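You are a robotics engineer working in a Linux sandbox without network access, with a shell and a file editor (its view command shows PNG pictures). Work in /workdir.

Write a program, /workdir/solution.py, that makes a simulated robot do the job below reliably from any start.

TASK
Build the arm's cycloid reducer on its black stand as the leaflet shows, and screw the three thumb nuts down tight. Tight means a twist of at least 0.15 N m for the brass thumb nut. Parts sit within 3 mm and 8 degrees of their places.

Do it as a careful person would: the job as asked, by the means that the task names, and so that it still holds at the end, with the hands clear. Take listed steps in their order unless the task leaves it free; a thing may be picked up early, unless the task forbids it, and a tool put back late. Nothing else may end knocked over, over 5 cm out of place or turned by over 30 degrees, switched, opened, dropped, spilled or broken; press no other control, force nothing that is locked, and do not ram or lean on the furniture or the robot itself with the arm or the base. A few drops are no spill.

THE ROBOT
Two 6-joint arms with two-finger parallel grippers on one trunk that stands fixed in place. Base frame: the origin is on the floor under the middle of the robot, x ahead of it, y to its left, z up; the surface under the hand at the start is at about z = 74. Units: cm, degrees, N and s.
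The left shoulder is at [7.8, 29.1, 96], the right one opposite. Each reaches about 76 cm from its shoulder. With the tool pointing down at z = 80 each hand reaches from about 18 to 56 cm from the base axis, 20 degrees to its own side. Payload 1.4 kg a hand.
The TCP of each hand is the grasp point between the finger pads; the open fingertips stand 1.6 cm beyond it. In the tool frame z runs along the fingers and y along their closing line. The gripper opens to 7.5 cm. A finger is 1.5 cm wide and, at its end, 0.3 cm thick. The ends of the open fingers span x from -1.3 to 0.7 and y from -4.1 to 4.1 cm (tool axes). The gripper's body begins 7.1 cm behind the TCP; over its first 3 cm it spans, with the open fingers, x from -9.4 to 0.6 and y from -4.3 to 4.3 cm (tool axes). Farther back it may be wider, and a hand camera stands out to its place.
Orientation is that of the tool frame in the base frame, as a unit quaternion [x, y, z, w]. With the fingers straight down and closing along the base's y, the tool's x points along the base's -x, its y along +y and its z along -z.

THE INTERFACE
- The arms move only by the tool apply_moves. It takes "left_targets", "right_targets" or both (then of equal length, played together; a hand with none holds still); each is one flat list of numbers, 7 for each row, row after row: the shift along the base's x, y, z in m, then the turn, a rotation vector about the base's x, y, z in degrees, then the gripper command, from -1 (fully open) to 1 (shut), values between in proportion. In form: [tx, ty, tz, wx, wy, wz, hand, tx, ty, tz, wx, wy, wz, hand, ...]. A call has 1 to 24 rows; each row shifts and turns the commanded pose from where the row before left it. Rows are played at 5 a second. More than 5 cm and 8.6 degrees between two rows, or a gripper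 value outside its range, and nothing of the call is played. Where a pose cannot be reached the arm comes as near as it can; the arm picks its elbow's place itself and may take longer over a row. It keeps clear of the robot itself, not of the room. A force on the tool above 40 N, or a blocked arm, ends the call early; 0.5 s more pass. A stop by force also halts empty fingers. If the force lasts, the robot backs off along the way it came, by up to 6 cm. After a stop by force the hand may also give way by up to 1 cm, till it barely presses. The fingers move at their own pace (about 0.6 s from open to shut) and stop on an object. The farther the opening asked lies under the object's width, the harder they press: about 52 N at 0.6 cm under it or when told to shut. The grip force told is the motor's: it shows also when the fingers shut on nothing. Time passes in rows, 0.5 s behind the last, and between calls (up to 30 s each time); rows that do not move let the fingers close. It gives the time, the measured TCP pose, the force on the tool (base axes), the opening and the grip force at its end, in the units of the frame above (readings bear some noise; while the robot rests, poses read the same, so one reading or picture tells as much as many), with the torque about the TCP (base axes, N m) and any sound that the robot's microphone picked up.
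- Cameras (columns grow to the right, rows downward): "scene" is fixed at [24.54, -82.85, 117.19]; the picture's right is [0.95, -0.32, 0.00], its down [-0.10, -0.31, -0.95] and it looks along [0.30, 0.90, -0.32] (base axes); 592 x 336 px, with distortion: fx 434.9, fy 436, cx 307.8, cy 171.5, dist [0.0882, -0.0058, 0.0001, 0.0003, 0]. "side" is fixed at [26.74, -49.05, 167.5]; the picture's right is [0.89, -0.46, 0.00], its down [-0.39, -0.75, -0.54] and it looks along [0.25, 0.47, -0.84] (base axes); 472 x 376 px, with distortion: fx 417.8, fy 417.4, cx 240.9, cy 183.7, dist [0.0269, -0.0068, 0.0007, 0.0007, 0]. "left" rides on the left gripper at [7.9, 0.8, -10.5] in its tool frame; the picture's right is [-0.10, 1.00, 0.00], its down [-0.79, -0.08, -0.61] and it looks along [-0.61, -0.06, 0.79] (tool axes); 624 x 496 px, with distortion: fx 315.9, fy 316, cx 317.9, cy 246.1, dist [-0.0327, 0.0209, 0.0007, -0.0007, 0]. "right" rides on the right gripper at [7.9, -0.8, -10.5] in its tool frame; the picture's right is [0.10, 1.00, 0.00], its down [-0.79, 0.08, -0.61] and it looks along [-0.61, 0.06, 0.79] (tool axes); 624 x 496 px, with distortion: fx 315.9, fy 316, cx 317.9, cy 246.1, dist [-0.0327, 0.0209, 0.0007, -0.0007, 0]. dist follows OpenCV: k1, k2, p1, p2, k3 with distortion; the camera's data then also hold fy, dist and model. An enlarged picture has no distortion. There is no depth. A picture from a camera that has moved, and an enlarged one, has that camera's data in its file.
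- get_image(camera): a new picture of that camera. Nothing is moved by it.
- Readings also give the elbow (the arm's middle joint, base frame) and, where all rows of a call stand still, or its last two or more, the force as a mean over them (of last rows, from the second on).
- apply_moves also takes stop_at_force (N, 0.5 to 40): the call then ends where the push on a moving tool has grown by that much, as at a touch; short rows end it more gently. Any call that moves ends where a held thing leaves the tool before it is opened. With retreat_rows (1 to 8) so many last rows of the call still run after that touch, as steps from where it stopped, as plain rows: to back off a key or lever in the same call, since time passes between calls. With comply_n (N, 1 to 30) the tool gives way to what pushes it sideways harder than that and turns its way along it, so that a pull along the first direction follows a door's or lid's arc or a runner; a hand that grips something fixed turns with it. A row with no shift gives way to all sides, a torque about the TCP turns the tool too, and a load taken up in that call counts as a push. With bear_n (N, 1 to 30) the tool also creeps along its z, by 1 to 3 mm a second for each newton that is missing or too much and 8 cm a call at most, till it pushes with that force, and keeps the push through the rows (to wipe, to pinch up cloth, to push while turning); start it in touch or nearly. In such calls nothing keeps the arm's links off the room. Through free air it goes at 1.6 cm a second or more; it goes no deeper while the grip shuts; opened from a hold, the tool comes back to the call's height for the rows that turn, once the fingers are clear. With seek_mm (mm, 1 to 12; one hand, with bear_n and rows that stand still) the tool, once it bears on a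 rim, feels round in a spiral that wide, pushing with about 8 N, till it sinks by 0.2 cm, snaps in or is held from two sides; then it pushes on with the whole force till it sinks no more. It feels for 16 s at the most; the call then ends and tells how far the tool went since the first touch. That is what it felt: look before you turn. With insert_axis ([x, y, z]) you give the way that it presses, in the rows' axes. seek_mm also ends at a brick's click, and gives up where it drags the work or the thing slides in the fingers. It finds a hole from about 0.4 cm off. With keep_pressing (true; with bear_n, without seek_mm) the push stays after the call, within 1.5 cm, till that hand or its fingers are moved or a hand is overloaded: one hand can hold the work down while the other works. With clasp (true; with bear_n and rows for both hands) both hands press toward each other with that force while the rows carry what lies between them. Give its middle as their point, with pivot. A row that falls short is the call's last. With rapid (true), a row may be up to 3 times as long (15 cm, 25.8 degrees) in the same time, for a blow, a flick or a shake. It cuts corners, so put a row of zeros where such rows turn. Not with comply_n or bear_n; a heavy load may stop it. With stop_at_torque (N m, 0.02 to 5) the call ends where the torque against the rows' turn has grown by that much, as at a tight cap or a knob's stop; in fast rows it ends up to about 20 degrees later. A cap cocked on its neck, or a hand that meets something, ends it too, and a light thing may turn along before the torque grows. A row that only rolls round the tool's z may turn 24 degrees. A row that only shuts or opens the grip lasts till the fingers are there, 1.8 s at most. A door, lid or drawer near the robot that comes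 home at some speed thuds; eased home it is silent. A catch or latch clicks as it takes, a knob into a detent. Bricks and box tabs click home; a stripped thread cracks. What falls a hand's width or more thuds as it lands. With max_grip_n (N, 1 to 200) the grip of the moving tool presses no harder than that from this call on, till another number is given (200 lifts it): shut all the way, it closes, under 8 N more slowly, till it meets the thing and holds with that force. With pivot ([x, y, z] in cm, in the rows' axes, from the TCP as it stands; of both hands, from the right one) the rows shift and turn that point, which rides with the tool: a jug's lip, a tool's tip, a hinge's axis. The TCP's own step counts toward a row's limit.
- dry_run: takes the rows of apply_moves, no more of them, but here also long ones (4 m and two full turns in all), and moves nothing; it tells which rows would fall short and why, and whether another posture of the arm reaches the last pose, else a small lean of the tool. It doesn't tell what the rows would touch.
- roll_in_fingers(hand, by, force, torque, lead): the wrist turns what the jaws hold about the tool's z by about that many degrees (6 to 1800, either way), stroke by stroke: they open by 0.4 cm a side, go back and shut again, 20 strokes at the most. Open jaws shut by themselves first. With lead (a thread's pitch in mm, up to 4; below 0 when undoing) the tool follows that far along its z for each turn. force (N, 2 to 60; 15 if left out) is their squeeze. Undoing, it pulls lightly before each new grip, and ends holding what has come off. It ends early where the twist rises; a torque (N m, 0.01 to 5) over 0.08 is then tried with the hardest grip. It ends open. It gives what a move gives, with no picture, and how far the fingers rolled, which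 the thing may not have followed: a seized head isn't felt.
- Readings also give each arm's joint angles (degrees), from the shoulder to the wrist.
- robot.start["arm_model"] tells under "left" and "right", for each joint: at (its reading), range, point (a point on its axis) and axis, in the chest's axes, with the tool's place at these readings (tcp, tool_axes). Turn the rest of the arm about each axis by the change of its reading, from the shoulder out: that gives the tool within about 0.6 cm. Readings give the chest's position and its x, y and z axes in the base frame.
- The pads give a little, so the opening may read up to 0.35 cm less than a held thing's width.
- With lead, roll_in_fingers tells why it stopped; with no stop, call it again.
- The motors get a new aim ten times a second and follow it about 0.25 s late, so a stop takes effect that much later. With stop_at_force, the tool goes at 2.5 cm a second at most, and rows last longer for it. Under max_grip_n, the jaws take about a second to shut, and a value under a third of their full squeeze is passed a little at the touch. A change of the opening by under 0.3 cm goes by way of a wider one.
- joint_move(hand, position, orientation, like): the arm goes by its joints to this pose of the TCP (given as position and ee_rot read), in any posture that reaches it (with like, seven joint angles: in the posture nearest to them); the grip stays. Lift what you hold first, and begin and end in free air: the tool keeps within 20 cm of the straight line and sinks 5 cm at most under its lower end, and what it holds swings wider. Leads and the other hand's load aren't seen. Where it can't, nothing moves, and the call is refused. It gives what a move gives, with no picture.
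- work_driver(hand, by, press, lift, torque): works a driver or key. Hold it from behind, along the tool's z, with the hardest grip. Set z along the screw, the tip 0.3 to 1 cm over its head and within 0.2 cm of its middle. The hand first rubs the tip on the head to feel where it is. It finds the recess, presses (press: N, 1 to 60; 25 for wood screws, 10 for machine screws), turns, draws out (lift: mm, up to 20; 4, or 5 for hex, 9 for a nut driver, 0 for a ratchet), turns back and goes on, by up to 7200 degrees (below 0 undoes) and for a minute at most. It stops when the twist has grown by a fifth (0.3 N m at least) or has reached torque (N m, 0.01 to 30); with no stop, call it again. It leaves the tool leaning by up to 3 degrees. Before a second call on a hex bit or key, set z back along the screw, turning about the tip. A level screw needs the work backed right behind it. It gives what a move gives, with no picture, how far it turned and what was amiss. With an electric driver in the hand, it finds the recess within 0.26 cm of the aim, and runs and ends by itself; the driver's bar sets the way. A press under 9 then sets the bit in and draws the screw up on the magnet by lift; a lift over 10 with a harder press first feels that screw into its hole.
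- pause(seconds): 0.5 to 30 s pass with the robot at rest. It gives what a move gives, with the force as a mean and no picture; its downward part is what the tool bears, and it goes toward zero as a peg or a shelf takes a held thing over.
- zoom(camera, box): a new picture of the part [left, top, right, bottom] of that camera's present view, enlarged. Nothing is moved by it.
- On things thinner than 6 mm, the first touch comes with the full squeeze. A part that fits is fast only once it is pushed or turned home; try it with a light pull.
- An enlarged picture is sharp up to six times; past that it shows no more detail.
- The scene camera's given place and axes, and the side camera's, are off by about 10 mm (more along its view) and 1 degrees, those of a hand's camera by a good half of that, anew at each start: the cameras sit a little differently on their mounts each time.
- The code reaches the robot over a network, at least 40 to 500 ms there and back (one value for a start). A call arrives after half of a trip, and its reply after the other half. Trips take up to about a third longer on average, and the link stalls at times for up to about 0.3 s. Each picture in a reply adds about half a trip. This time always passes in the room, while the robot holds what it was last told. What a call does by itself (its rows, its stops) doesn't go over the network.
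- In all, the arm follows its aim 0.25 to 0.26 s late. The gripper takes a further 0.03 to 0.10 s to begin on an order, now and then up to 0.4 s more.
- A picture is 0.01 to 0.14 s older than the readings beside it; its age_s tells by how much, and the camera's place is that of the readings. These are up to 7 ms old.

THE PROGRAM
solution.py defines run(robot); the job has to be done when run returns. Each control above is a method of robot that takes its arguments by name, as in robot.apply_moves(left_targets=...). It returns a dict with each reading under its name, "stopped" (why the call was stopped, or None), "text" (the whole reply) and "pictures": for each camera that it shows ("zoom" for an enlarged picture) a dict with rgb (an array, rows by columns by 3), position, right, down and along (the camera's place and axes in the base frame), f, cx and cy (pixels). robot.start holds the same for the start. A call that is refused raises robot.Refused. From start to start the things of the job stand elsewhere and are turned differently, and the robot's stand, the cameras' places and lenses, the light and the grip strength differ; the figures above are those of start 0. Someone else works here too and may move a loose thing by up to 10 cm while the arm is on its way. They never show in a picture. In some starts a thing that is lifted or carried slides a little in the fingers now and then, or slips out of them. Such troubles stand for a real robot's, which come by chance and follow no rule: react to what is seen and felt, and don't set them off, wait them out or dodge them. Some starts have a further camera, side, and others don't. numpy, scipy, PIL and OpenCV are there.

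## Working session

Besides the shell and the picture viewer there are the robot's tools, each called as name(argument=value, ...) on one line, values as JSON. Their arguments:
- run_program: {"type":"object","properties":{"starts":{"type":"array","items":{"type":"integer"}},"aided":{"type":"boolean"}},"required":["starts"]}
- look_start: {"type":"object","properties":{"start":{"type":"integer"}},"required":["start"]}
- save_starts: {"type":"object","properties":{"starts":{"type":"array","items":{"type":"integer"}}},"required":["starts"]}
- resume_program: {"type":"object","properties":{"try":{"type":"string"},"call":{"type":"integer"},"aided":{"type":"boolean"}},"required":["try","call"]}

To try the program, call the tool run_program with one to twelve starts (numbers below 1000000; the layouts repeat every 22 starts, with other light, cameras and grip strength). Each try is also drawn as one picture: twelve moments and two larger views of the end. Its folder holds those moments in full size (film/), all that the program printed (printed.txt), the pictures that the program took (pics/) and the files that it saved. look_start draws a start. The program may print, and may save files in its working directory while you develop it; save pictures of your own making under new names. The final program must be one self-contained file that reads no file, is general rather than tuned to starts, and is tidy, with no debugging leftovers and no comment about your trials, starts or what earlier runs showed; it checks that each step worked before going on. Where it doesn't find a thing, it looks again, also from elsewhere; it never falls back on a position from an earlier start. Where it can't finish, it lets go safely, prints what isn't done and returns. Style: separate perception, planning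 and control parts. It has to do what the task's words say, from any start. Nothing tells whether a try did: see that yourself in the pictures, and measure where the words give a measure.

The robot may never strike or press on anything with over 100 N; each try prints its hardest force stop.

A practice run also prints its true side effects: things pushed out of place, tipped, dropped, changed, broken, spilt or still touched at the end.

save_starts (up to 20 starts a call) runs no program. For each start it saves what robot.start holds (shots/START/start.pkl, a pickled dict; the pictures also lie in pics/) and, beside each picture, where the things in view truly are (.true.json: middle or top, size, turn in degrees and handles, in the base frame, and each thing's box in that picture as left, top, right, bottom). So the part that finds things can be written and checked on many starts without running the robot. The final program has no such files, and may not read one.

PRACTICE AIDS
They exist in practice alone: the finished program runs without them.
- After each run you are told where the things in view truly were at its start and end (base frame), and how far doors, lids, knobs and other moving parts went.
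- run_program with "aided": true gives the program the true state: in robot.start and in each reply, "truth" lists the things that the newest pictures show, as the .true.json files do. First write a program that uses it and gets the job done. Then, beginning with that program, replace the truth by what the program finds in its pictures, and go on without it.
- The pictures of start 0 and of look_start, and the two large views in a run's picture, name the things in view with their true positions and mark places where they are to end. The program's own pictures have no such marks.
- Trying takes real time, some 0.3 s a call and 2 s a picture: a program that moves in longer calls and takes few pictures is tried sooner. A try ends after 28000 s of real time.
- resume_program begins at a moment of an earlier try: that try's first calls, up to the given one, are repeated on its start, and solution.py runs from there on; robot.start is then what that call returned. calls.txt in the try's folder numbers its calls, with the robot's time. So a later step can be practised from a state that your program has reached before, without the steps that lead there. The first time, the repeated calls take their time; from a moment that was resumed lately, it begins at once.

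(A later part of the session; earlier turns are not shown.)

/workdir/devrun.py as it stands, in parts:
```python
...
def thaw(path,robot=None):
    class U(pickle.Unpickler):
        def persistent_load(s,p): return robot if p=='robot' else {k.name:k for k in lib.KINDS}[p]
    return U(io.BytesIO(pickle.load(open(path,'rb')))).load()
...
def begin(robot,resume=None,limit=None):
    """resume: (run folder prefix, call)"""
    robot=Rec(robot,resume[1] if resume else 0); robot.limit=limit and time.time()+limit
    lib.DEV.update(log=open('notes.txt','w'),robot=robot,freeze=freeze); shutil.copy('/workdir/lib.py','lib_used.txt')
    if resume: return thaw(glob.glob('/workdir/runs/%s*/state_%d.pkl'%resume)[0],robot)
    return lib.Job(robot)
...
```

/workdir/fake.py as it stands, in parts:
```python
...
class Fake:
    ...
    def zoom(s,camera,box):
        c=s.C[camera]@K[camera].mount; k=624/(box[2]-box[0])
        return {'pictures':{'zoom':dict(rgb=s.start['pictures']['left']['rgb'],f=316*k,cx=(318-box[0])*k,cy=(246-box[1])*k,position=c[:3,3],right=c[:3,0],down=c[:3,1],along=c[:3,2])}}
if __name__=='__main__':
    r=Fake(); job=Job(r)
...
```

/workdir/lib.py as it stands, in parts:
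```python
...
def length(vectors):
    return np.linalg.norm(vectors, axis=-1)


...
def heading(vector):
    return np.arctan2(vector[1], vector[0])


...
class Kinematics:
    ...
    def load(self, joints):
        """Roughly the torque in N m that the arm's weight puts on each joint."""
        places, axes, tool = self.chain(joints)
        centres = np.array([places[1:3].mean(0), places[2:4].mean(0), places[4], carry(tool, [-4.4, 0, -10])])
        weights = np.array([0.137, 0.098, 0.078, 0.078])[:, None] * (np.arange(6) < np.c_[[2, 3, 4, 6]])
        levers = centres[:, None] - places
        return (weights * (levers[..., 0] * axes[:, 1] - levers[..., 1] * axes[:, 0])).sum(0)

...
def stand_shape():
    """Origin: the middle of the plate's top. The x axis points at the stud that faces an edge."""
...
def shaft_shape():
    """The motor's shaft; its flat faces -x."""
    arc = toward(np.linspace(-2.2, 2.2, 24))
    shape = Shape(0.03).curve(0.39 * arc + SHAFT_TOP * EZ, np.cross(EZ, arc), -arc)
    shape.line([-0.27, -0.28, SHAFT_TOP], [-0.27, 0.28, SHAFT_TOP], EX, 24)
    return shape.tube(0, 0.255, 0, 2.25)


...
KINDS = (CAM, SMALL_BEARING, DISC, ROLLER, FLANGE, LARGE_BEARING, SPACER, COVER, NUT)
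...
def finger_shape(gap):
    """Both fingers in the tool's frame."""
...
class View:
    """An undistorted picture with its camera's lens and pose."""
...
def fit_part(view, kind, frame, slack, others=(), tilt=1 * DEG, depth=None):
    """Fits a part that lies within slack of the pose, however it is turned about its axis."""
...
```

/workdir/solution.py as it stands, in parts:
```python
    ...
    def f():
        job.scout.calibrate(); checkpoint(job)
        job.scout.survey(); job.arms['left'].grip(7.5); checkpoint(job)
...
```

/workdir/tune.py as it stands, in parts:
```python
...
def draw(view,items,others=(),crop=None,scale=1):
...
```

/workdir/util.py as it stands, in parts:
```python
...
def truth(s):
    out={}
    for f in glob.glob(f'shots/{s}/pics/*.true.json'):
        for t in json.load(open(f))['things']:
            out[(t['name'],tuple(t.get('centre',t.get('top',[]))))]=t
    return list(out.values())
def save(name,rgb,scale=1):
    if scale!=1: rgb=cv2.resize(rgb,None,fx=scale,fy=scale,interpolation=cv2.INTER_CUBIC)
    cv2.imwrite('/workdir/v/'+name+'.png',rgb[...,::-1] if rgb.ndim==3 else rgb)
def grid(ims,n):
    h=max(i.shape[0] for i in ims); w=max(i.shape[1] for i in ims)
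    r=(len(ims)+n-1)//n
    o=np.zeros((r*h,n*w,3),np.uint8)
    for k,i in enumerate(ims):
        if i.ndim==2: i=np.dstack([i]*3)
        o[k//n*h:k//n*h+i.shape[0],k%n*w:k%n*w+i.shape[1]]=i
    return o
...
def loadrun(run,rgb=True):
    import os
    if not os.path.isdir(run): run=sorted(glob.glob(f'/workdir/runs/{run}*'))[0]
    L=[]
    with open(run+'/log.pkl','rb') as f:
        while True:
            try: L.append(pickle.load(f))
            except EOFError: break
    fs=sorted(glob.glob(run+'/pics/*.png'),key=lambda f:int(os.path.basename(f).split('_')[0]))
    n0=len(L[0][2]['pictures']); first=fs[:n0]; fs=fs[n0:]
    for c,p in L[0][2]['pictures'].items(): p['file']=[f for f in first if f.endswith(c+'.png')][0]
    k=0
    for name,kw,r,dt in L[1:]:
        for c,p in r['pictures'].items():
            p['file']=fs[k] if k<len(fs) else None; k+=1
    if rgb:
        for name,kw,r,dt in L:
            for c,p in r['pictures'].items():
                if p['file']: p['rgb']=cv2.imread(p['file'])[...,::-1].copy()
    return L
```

run_program(starts=[0,1,6,7])

```text
start 0: the program ran to its end; ended at 140 s after 74 calls; force stops 0; side effects: none; picture: runs/012_start0/film.png
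truly, at the start (base frame, cm): eccentric cam middle [41.4, 19.0, 74.5], turned 7.0 degrees; small red bearing middle [26.5, -0.8, 74.5], turned 127.0 degrees; lobed disc middle [55.3, 38.6, 74.5], turned -25.0 degrees; bronze roller middle [33.9, 9.0, 74.9], turned 54.0 degrees; bronze roller middle [49.7, -18.8, 74.9], turned -14.0 degrees; bronze roller middle [49.5, -5.4, 74.9], turned -179.0 degrees; bronze roller middle [32.0, -17.4, 74.9], turned -54.0 degrees; bronze roller middle [53.7, -6.0, 74.9], turned -45.0 degrees; bronze roller middle [40.2, -20.6, 75.9], turned -166.0 degrees; bronze roller middle [36.8, 3.1, 74.9], turned 52.0 degrees; bronze roller middle [59.0, -1.7, 74.9], turned -89.0 degrees; output flange middle [35.5, 20.1, 76.1], turned 113.0 degrees; large black bearing middle [46.6, 27.7, 74.5], turned -23.0 degrees; reducer cover middle [72.4, 19.7, 75.0], turned 25.0 degrees; white spacer middle [51.5, -29.3, 74.9], turned -133.0 degrees; white spacer middle [58.6, -18.6, 74.9], turned 95.0 degrees
truly, at the end (base frame, cm): eccentric cam middle [41.4, 19.0, 74.5], turned 7.0 degrees; small red bearing middle [26.5, -0.8, 74.5], turned 127.0 degrees; lobed disc middle [55.3, 38.6, 74.5], turned -25.0 degrees; bronze roller middle [33.9, 9.0, 74.9], turned 54.0 degrees; bronze roller middle [49.7, -18.8, 74.9], turned -14.0 degrees; bronze roller middle [49.5, -5.4, 74.9], turned -179.0 degrees; bronze roller middle [32.0, -17.4, 74.9], turned -54.0 degrees; bronze roller middle [53.7, -6.0, 74.9], turned -45.0 degrees; bronze roller middle [40.2, -20.6, 75.9], turned -166.0 degrees; bronze roller middle [36.8, 3.1, 74.9], turned 52.0 degrees; bronze roller middle [59.0, -1.7, 74.9], turned -89.0 degrees; output flange middle [35.5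, 20.1, 76.1], turned 113.0 degrees; large black bearing middle [46.6, 27.7, 74.5], turned -23.0 degrees; reducer cover middle [72.4, 19.7, 75.0], turned 25.0 degrees; white spacer middle [51.5, -29.3, 74.9], turned -133.0 degrees; white spacer middle [58.6, -18.6, 74.9], turned 95.0 degrees

start 1: the program ran to its end; ended at 145 s after 74 calls; force stops 0; side effects: none; picture: runs/012_start1/film.png
truly, at the start (base frame, cm): eccentric cam middle [48.5, 13.7, 74.5], turned 53.0 degrees; small red bearing middle [41.2, -10.4, 74.5], turned 100.0 degrees; lobed disc middle [38.4, -2.9, 74.5], turned 20.0 degrees; bronze roller middle [51.1, -38.8, 74.9], turned -123.0 degrees; bronze roller middle [54.6, -16.6, 74.9], turned 21.0 degrees; bronze roller middle [70.2, -0.9, 74.9], turned 66.0 degrees; bronze roller middle [32.8, -24.6, 74.9], turned 47.0 degrees; bronze roller middle [42.9, -39.2, 74.9], turned -173.0 degrees; bronze roller middle [35.8, -21.2, 74.9], turned 4.0 degrees; bronze roller middle [68.8, -13.1, 74.9], turned -16.0 degrees; bronze roller middle [50.6, -27.6, 75.9], turned 135.0 degrees; output flange middle [41.9, 19.0, 76.1], turned -141.0 degrees; large black bearing middle [61.9, 11.2, 74.5], turned -9.0 degrees; reducer cover middle [62.5, 24.3, 75.0], turned -116.0 degrees; white spacer middle [31.4, -16.6, 74.9], turned -175.0 degrees; white spacer middle [30.9, -7.6, 74.9], turned 98.0 degrees
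truly, at the end (base frame, cm): eccentric cam middle [48.5, 13.7, 74.5], turned 53.0 degrees; small red bearing middle [41.2, -10.4, 74.5], turned 100.0 degrees; lobed disc middle [38.4, -2.9, 74.5], turned 20.0 degrees; bronze roller middle [51.1, -38.8, 74.9], turned -123.0 degrees; bronze roller middle [54.6, -16.6, 74.9], turned 21.0 degrees; bronze roller middle [70.2, -0.9, 74.9], turned 66.0 degrees; bronze roller middle [32.8, -24.6, 74.9], turned 47.0 degrees; bronze roller middle [42.9, -39.2, 74.9], turned -173.0 degrees; bronze roller middle [35.8, -21.2, 74.9], turned 4.0 degrees; bronze roller middle [68.8, -13.1, 74.9], turned -16.0 degrees; bronze roller middle [50.6, -27.6, 75.9], turned 135.0 degrees; output flange middle [41.9, 19.0, 76.1], turned -141.0 degrees; large black bearing middle [61.9, 11.2, 74.5], turned -9.0 degrees; reducer cover middle [62.5, 24.3, 75.0], turned -116.0 degrees; white spacer middle [31.4, -16.6, 74.9], turned -175.0 degrees; white spacer middle [30.9, -7.6, 74.9], turned 98.0 degrees

start 6: the program ran to its end; ended at 164 s after 75 calls; force stops 0; side effects: none; picture: runs/012_start6/film.png
truly, at the start (base frame, cm): eccentric cam middle [65.1, 6.3, 74.5], turned 31.0 degrees; small red bearing middle [48.5, 11.2, 74.5], turned 58.0 degrees; lobed disc middle [33.9, -9.8, 74.5], turned -6.0 degrees; bronze roller middle [40.7, -42.8, 74.9], turned -70.0 degrees; bronze roller middle [58.5, -35.6, 74.9], turned 66.0 degrees; bronze roller middle [35.7, -18.1, 74.6], turned 49.0 degrees; bronze roller middle [27.0, -21.9, 74.9], turned -101.0 degrees; bronze roller middle [35.3, -37.9, 74.9], turned -157.0 degrees; bronze roller middle [56.4, -28.2, 74.9], turned 30.0 degrees; bronze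 roller middle [39.1, -57.1, 74.9], turned -66.0 degrees; bronze roller middle [42.5, -48.1, 74.9], turned -144.0 degrees; output flange middle [63.9, -8.4, 76.1], turned 61.0 degrees; large black bearing middle [45.0, 2.2, 74.5], turned -111.0 degrees; reducer cover middle [77.3, -19.1, 75.0], turned -75.0 degrees; white spacer middle [35.6, -27.3, 74.9], turned 49.0 degrees; white spacer middle [39.0, -34.4, 74.9], turned -43.0 degrees
truly, at the end (base frame, cm): eccentric cam middle [65.1, 6.3, 74.5], turned 31.0 degrees; small red bearing middle [48.5, 11.2, 74.5], turned 58.0 degrees; lobed disc middle [33.9, -9.8, 74.5], turned -6.0 degrees; bronze roller middle [40.7, -42.8, 74.9], turned -70.0 degrees; bronze roller middle [58.5, -35.6, 74.9], turned 66.0 degrees; bronze roller middle [35.7, -18.1, 74.6], turned 49.0 degrees; bronze roller middle [27.0, -21.9, 74.9], turned -101.0 degrees; bronze roller middle [35.3, -37.9, 74.9], turned -157.0 degrees; bronze roller middle [39.1, -57.1, 74.9], turned -66.0 degrees; bronze roller middle [42.5, -48.1, 74.9], turned -144.0 degrees; output flange middle [63.9, -8.4, 76.1], turned 61.0 degrees; large black bearing middle [45.0, 2.2, 74.5], turned -111.0 degrees; reducer cover middle [77.3, -19.1, 75.0], turned -75.0 degrees; white spacer middle [35.6, -27.3, 74.9], turned 49.0 degrees; white spacer middle [17.2, -47.7, 74.9], turned -84.0 degrees; white spacer middle [39.0, -34.4, 74.9], turned -43.0 degrees

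start 7: the program ran to its end; ended at 30 s after 15 calls; force stops 0; side effects: none; picture: runs/012_start7/film.png
truly, at the start (base frame, cm): eccentric cam middle [6.5, 47.8, 74.5], turned -39.0 degrees; small red bearing middle [32.9, 60.3, 74.5], turned 136.0 degrees; lobed disc middle [20.7, 44.9, 74.5], turned -147.0 degrees; bronze roller middle [65.5, 22.6, 74.9], turned 68.0 degrees; bronze roller middle [60.0, 20.6, 75.9], turned -175.0 degrees; bronze roller middle [30.2, 18.1, 74.9], turned 104.0 degrees; bronze roller middle [60.3, 29.1, 74.9], turned 163.0 degrees; bronze roller middle [32.3, 10.2, 74.9], turned -4.0 degrees; bronze roller middle [30.7, 49.4, 74.9], turned -5.0 degrees; bronze roller middle [55.2, 16.4, 75.9], turned 60.0 degrees; bronze roller middle [46.3, 13.4, 74.9], turned 137.0 degrees; output flange middle [14.1, 52.3, 76.1], turned -67.0 degrees; large black bearing middle [47.8, 51.5, 74.5], turned 17.0 degrees; reducer cover middle [41.5, 66.9, 75.0], turned 60.0 degrees; white spacer middle [27.8, 14.5, 74.9], turned 160.0 degrees; white spacer middle [68.3, 27.6, 74.9], turned -79.0 degrees
truly, at the end (base frame, cm): eccentric cam middle [6.5, 47.8, 74.5], turned -39.0 degrees; small red bearing middle [32.9, 60.3, 74.5], turned 136.0 degrees; lobed disc middle [20.7, 44.9, 74.5], turned -147.0 degrees; bronze roller middle [65.5, 22.6, 74.9], turned 68.0 degrees; bronze roller middle [60.0, 20.6, 75.9], turned -175.0 degrees; bronze roller middle [30.2, 18.1, 74.9], turned 104.0 degrees; bronze roller middle [60.3, 29.1, 74.9], turned 163.0 degrees; bronze roller middle [32.3, 10.2, 74.9], turned -4.0 degrees; bronze roller middle [30.7, 49.4, 74.9], turned -5.0 degrees; bronze roller middle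 [55.2, 16.4, 75.9], turned 60.0 degrees; bronze roller middle [46.3, 13.4, 74.9], turned 137.0 degrees; output flange middle [14.1, 52.3, 76.1], turned -67.0 degrees; large black bearing middle [47.8, 51.5, 74.5], turned 17.0 degrees; reducer cover middle [41.5, 66.9, 75.0], turned 60.0 degrees; white spacer middle [27.8, 14.5, 74.9], turned 160.0 degrees; white spacer middle [68.3, 27.6, 74.9], turned -79.0 degrees
EXC Setback('a pose is out of reach')
```

```bash
cd /workdir; grep -v glide runs/012_start0/notes.txt | cut -c1-420; grep glide runs/012_start0/notes.txt | cut -c1-150 | tail -12; cat runs/012_start7/notes.txt | grep -v glide | cut -c1-300
```

```text
c3 p1 t6 dark [[0.750 (47 6.5 80)] [0.260 (78 31 80)]]
c5 p2 t8 stand [0.777 0.654 0.660 0.663]
c6 p3 t8 mount 0.835 (0.007 0.096 0.22 -0.001 0.002 -0.006)
c6 p3 t8 calibration 1 (0 0 0 0 0 0) [(49.599 6.126 80) (-0.344 0.267 -0.35 -1.836 2.131 0.595 0 0.003 -0.005 -0.056 -0 0 0.004 -0.001 0.008 -0.092 -0.093 0.026)]
c8 p4 t13 sighting left 0.753 563 (0.088 0.155 -0.001 -0.004 0 0.005)
c10 p5 t16 sighting left 0.764 549 (0.009 -0.009 0.064 0 -0.002 0.001)
c10 p5 t16 calibration 3 (0.272 0.526 0.506 0.402 0.165 0.644) [(49.665 6.363 80) (-0.107 -0.259 0.005 -1.986 2.055 -0.085 0 0.027 0.016 -0.06 -0.111 0 -0.046 -0.023 0.028 -0.434 -0.086 0.025)]
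c12 p6 t19 sighting left 0.705 597 (-0.016 -0.004 0.021 -0.001 -0.001 -0.003)
c14 p7 t22 sighting left 0.722 557 (0.049 0.126 -0.061 -0.001 0.005 0.003)
c16 p8 t25 sighting left 0.761 622 (0.114 0.09 0.08 -0.002 0 0.001)
c18 p9 t28 sighting left 0.784 546 (0 -0.161 -0 -0.002 -0.002 -0.001)
c20 p10 t32 sighting left 0.723 532 (-0.184 -0.242 -0.067 -0.006 -0 -0.005)
c22 p11 t34 sighting left 0.753 541 (-0.048 -0.058 0.029 -0.007 -0 0.001)
c22 p11 t34 calibration 9 (0.397 0.689 0.476 0.49 0.431 0.711) [(49.439 6.636 80) (-0.022 -1.433 1.11 -2.475 2.28 0.58 -0 0.061 0.018 0.047 -0.379 0 0.083 -0.027 0.079 -0.03 0.124 0.056)]
c25 p12 t45 stand [0.768 0.652 0.657 0.653]
c26 p13 t45 mount 0.883 (-0.052 -0.514 0.99 -0 0.001 -0.008)
c26 p13 t45 calibration 10 (0.377 0.65 0.451 0.465 0.411 0.675) [(49.089 6.006 80) (-0.859 -1.449 1.126 -2.479 2.279 0.583 -0 0.062 0.018 0.046 -0.376 -0 0.083 -0.027 0.079 -0.029 0.124 0.056) (-0.314 0.38 -0.078 -0.485 0.28 -0.053 0 0.005 -0.001 -0.025 0 0 -0.001 -0.002 0.003 -0.018 -0.013 -0)]
c28 p14 t50 sighting right 0.770 564 (-0.093 0.11 0.018 0.001 -0.001 0.002)
c30 p15 t53 sighting right 0.737 552 (-0.077 -0.05 -0.024 0.004 0.004 -0.001)
c30 p15 t53 calibration 12 (0.394 0.658 0.427 0.444 0.401 0.639) [(49.135 6.081 80) (-0.757 -1.438 1.116 -2.477 2.279 0.572 -0 0.062 0.018 0.048 -0.378 -0 0.083 -0.027 0.079 -0.033 0.124 0.056) (-0.299 0.017 0.408 -1.15 0.288 -0.179 -0 0.009 0.018 0.03 -0.042 -0 -0.044 -0.028 0.029 -0.014 0.363 0.027)]
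c32 p16 t56 sighting right 0.778 615 (0.114 -0.266 -0.041 -0.002 0.003 -0.003)
c34 p17 t60 sighting right 0.704 549 (-0.131 0.16 0.034 -0.001 -0.001 0.003)
c36 p18 t63 sighting right 0.741 619 (0.063 -0.043 0.074 0.001 -0.002 0.001)
c38 p19 t66 sighting right 0.778 541 (-0.002 -0.034 0.028 0.003 0 -0.002)
c40 p20 t69 sighting right 0.713 536 (0.097 -0.159 -0.059 0.002 -0.002 -0.003)
c42 p21 t71 sighting right 0.746 518 (-0.059 0.013 0.082 0.002 -0.006 0.002)
c42 p21 t71 calibration 18 (0.433 0.784 0.446 0.447 0.416 0.672) [(49.086 5.865 80) (-0.998 -1.217 0.919 -2.436 2.288 0.278 -0 0.054 0.016 0.087 -0.398 -0 0.071 -0.027 0.071 -0.131 0.133 0.044) (-0.619 -0.635 0.749 -1.072 0.598 -0.441 0 0.035 0.026 -0.256 -0.507 0 0.091 0.073 0.096 0.106 0.483 -0.107)]
c42 p21 t71 checkpoint
c44 p22 t77 scan (29.086 -32.135 74) [[bronze roller (40.625 -20.694 73.874) 0.671 False]]
c46 p23 t81 scan (47.086 -32.135 74) [[brass thumb nut (56.377 -31.228 75.489) 0.659 False] [white spacer (58.227 -19.031 73.749) 0.672 False] [white spacer (51.249 -29.645 73.853) 0.627 False] [bronze roller (49.624 -19.196 73.628) 0.600 False]]
c48 p24 t85 scan (65.086 -32.135 74) [[brass thumb nut (57.184 -31.239 75.699) 0.632 False] [bronze roller (79.663 -32.713 74.282) 0.407 True]]
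c50 p25 t89 scan (65.086 -13.135 74) [[brass thumb nut (57.094 -14.834 75.632) 0.608 False] [bronze roller (59.492 -1.937 73.593) 0.646 False] [white spacer (58.874 -18.859 73.854) 0.598 False] [bronze roller (79.135 -14.395 74.478) 0.586 True] [bronze roller (82.577 -24.392 74.515) 0.438 True] [bronze roller (77.422 -2.05 73.702) 0.406 True]]
c52 p26 t93 scan (47.086 -13.135 74) [[brass thumb nut (56.328 -14.757 75.522) 0.674 False] [bronze roller (49.876 -19.021 73.78) 0.661 False] [white spacer (58.561 -18.794 73.861) 0.634 False] [bronze roller (53.789 -6.25 73.728) 0.625 False] [bronze roller (49.691 -5.691 73.732) 0.622 False]]
c54 p27 t96 scan (29.086 -13.135 74) [[small red bearing (26.693 -0.951 73.647) 0.693 False] [bronze roller (40.823 -20.695 74.113) 0.639 False] [bronze roller (32.202 -17.552 73.738) 0.617 False]]
c56 p28 t100 scan (29.086 5.865 74) [[small red bearing (26.782 -0.836 73.866) 0.658 False] [bronze roller (34.212 8.968 73.835) 0.652 False] [bronze roller (37.097 3.028 73.854) 0.632 False]]
c58 p29 t104 scan (47.086 5.865 74) [[eccentric cam (42.264 19.06 73.459) 0.826 False] [bronze roller (50.074 -5.715 73.824) 0.736 False] [brass thumb nut (61.538 1.16 75.414) 0.575 False] [white spacer (52.006 18.477 73.986) 0.569 True] [bronze roller (63.457 1.98 73.888) 0.469 True]]
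c60 p30 t108 scan (65.086 5.865 74) [[cover (73.957 17.909 73.653) 0.746 False] [brass thumb nut (61.96 1.024 75.62) 0.690 False] [white spacer (61.197 11.955 74.331) 0.410 True] [white spacer (76.964 -2.763 73.931) 0.408 False]]
c63 p31 t118 scan (65.086 24.865 74) [[cover (73.944 18.02 73.537) 0.738 False]]
c65 p32 t122 scan (47.086 24.865 74) [[large black bearing (47.223 27.632 73.751) 0.744 False] [eccentric cam (42.011 19.051 73.708) 0.818 False]]
c67 p33 t126 scan (29.086 24.865 74) [[output flange (36.072 20.071 73.554) 0.747 False] [bronze roller (34.234 9.1 73.772) 0.655 False]]
c69 p34 t130 scan (29.086 43.865 74) []
c71 p35 t133 scan (47.086 43.865 74) [[lobed disc (56.101 38.412 73.612) 0.776 False]]
c73 p36 t136 scan (65.086 43.865 74) [[white spacer (75.9 48.592 75.008) 0.419 False] [white spacer (77.159 48.944 74.063) 0.408 False]]
c74 p36 t139 checkpoint
c74 p36 t139 real 216.075 cpu 31.799
c51 p25 t93   glide right 6 miss (0.166 0.193 0.081 -0.21 -0.16 0.376) (-0.027 -0.108 0.149) F (6.9 2.5 2.5)
c53 p26 t96   glide right 7 miss (0.468 0.363 -0.19 -0.061 0.158 0.223) (0.05 -0.278 0.052) F (2.8 1.9 2.5)
c55 p27 t100   glide right 7 miss (0.183 -0.343 0.426 -0.672 -0.378 -0.116) (-0.062 -0.095 -0.025) F (-3.1 -4.4 -3)
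c57 p28 t104   glide right 6 miss (-0.018 0.014 -0.535 0.593 0.327 -0.313) (0.081 -0.006 -0.219) F (-4.6 -3.7 -2.1)
c59 p29 t108   glide right 6 miss (0.138 -0.692 1.398 -0.337 -0.138 0.088) (0.268 0.044 0.096) F (-7.2 -3.6 -2.7)
c61 p30 t115   glide right 21 miss (0.059 0.098 0.438 -0.534 0.684 -0.315) (-0.204 -0.071 0.242) F (3.2 -3.3 2.9)
c62 p30 t118   glide left 14 miss (0.326 0.172 0.169 -0.586 0.316 -0.522) (-0.231 -0.318 0.187) F (-7.7 0.3 -2.4)
c64 p31 t122   glide left 7 miss (0.016 0.332 -0.311 0.514 -0.264 0.126) (0.091 0.046 0.063) F (5.7 0.1 2.1)
c66 p32 t126   glide left 7 miss (-0.312 0.138 0.102 0.804 0.375 -0.649) (0.38 -0.036 0.086) F (2.8 0.3 1.7)
c68 p33 t130   glide left 9 miss (-0.106 -0.547 -0.227 0.473 -0.584 0.498) (0.018 0.214 -0.293) F (-2.9 -2.7 -2.2)
c70 p34 t133   glide left 7 miss (-0.006 -0.203 0.149 -0.68 0.145 -0.471) (-0.213 -0.075 -0.06) F (-5.7 -1.4 -2.6)
c72 p35 t136   glide left 6 miss (0.018 0.641 -1.165 0.357 -0.201 0.16) (-0.275 -0.034 -0.062) F (-8.3 -2 -2.4)
c3 p1 t5 dark [[0.260 (81 28 80)]]
c5 p2 t8 stand [0.164 0.178 0.147 0.140]
c7 p3 t13 dark [[0.285 (42.5 40.5 80)] [0.205 (73.5 70.5 80)]]
c9 p4 t15 stand [0.101 0.102 0.107 0.103]
c11 p5 t20 stand [0.041 0.036 0.035 0.037]
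c13 p6 t27 dark [[0.322 (81 -23 80)] [0.266 (40 -67.5 80)]]
c15 p7 t29 stand [0.118 0.117 0.108 0.113]
c15 p7 t29 EXC Traceback (most recent call last):
  File "/workdir/devrun.py", line 42, in guarded
    try: f()
         ~^^
  File "solution.py", line 7, in f
    job.scout.calibrate(); checkpoint(job)
    ~~~~~~~~~~~~~~~~~~~^^
  File "/workdir/lib.py", line 1446, in calibrate
    frame, mounted = self.spot_stand(hand), False
                     ~~~~~~~~~~~~~~~^^^^^^
  File "/workdir/lib.py", line 1434, in spot_stand
    view = self.face(place, 32, [hand], tilt=10 * DEG).look(place, 13)
           ~~~~~~~~~^^^^^^^^^^^^^^^^^^^^^^^^^^^^^^^^^^
  File "/workdir/lib.py", line 1416, in face
    arm.travel(obstacles, tool)
    ~~~~~~~~~~^^^^^^^^^^^^^^^^^
  File "/workdir/lib.py", line 1330, in travel
    raise Setback("a pose is out of reach")
lib.Setback: a pose is out of reach

c15 p7 t29 real 51.712 cpu 8.869
```

```bash
cd /workdir; cat > rv.py <<'E'
"""review of a run's kept views"""
from tune import *
from devrun import thaw
import sys
KN={k.name:k for k in KINDS}
def folder(run): return sorted(glob.glob(f'/workdir/runs/{run}') or glob.glob(f'/workdir/runs/{run}_*') or glob.glob(f'/workdir/runs/{run}*'))[0]
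def kept(run,label=None):
    d=folder(run); fs=sorted(glob.glob(d+'/pics/*zoom.png'),key=lambda f:int(os.path.basename(f).split('_')[0])); fs=[f for f in fs if not os.path.basename(f).startswith('000')]; out=[]
    with open(d+'/fits.pkl','rb') as f:
        while True:
            try: n,l,foc,c,cam,items=pickle.load(f)
            except EOFError: break
            if label is None or l.startswith(label): out.append(dict(n=n,label=l,f=foc,cx=c[0],cy=c[1],cam=cam,items=items,file=fs[n-1] if n<=len(fs) else None))
    return out
def vw(k): return View(dict(k,rgb=cv2.imread(k['file'])[...,::-1]),k['cam'])
def shape_of(n):
    if n in KN: return KN[n].shape
    if n.startswith('fingers'): return finger_shape(float(n[7:]))
    return {'stand':stand_shape(),'shaft':shaft_shape()}.get(n)
def show(k,size=1.0,marks=True):
    v=vw(k); im=draw(v,[(shape_of(n),f) for n,f in k['items'] if shape_of(n) and marks])[::-1,::-1]
    im=cv2.resize(im,None,fx=size,fy=size,interpolation=cv2.INTER_AREA); cv2.putText(im,'p%d %s'%(k['n'],k['label']),(3,12),0,.4,(255,0,255),1); return im
def state(run,n=-1):
    fs=sorted(glob.glob(folder(run)+'/state_*.pkl'),key=lambda f:int(f.split('_')[-1][:-4])); return thaw(fs[n] if n<1 else folder(run)+'/state_%d.pkl'%n)
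if __name__=='__main__':
    run,what=sys.argv[1:3]; size=float(sys.argv[3]) if len(sys.argv)>3 else .5
    ks=list({k['n']:k for k in kept(run) if str(k['n']) in what.split(',')}.values()) if what[0].isdigit() else kept(run,what)
    save('a',grid([show(k,size,len(sys.argv)<5) for k in ks],min(len(ks),int(2.6/size))))
E
python rv.py 012_start0 scan 0.45; cp v/a.png v/b.png; python - <<'E'
from rv import *
save('a',grid([cv2.resize(cv2.imread(f)[::-1,::-1,::-1],None,fx=.45,fy=.45,interpolation=cv2.INTER_AREA) for f in sorted(glob.glob('runs/012_start7/pics/*zoom.png'))+['runs/012_start7/pics/000_scene.png']],4))
E
```

```text
(no output)
```

View /workdir/v/b.png

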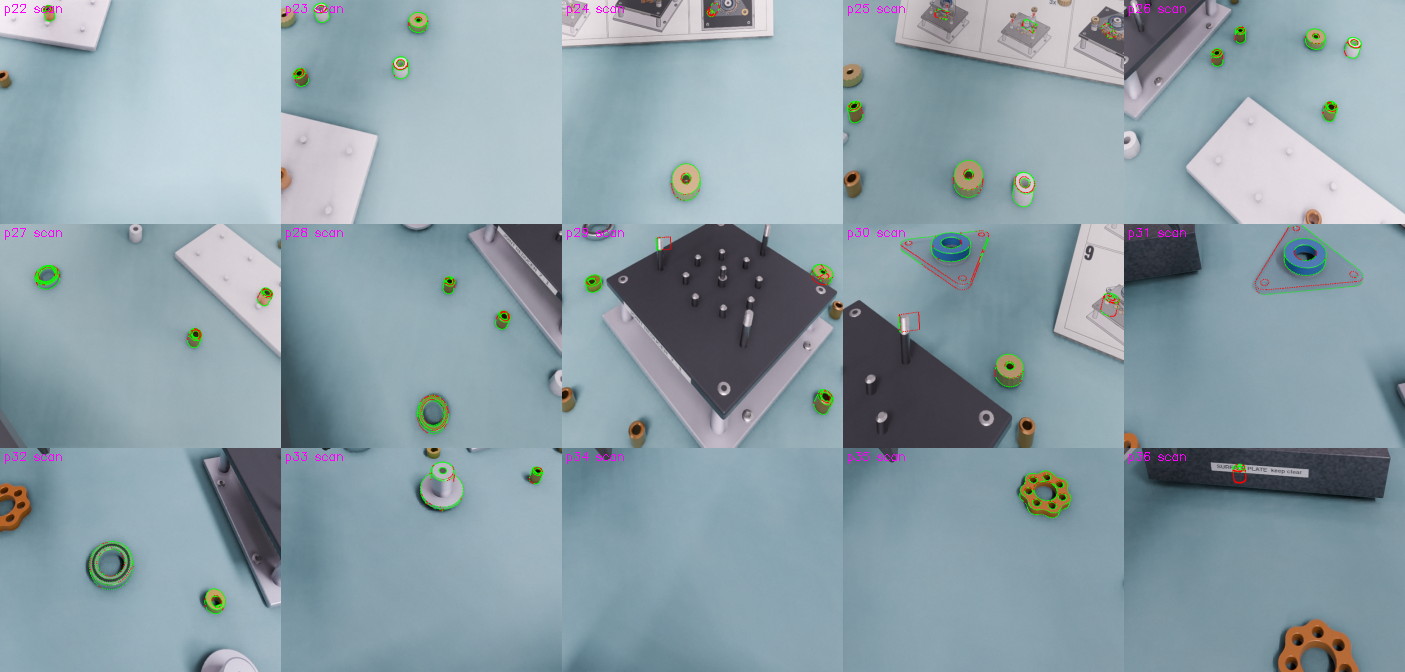

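View /workdir/v/a.png

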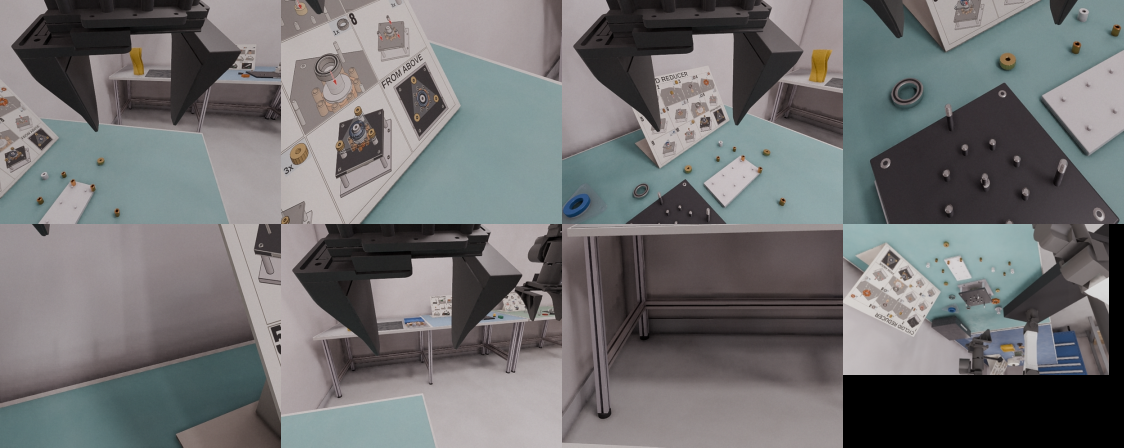

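```bash
cd /workdir; cat > t11.py <<'E'
from rv import *
R={}
for s in (0,1,6):
    T=truth(s); print(s,state('012_start%d'%s).scene.stand[:3,3],heading(state('012_start%d'%s).scene.stand[:,0])/DEG)
    for k in kept('012_start%d'%s,'scan'):
        v=vw(k)
        for n,f in k['items'][1:]:
            if abs(f[2,2])<.5: continue
            fit=fit_part(v,KN[n],f,.3,depth=2)
            if fit.support<.56: continue
            p=fit.frame[:3,3]; t=min(T,key=lambda t:length(np.array(t['centre'][:2])-p[:2])); z0=74
            if n!=NUT.name:
                if length(np.array(t['centre'][:2])-p[:2])>3: continue
                z0=t['foot_top_z'][0]
            R.setdefault(n,[]).append((p[2]-z0,(v.eye[2]-z0)/(v.eye[2]-p[2]),v.eye[2],*(p[:2]-t['centre'][:2])))
for n,a in R.items(): a=np.array(a); print(n,len(a),np.median(a,0),a.std(0))
E
python t11.py
```

```text
0 [49.086  5.865 80.   ] -0.3100404989209146
1 [52.98  -4.376 80.001] -0.41003238092854166
6 [ 47.709 -21.133  80.   ] -42.59691107919896
bronze roller 24 [ -0.636   0.979 106.244   0.288  -0.211] [0.282 0.009 2.773 0.748 0.652]
brass thumb nut 15 [  1.843   1.065 105.308   2.078  -1.939] [0.244 0.008 2.112 5.471 3.977]
white spacer 9 [ -0.077   0.998 106.753   0.091  -0.19 ] [0.175 0.005 1.663 1.33  0.849]
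small red bearing 5 [ -0.338   0.99  107.029   0.209  -0.099] [0.102 0.003 2.17  0.726 0.971]
eccentric cam 5 [ -0.686   0.977 105.571   0.62    0.045] [0.334 0.01  1.419 0.568 1.114]
cover 3 [ -0.493   0.984 104.221   1.572  -1.676] [0.1   0.002 2.857 1.581 0.869]
large black bearing 3 [ -0.306   0.988 105.571  -0.536  -0.39 ] [0.059 0.002 2.986 0.571 0.185]
output flange 2 [ -0.479   0.986 106.995  -0.014  -0.14 ] [0.019 0.001 0.11  0.589 0.118]
lobed disc 3 [ -0.355   0.989 107.045   0.816  -0.121] [0.029 0.001 0.147 0.918 0.738]
```

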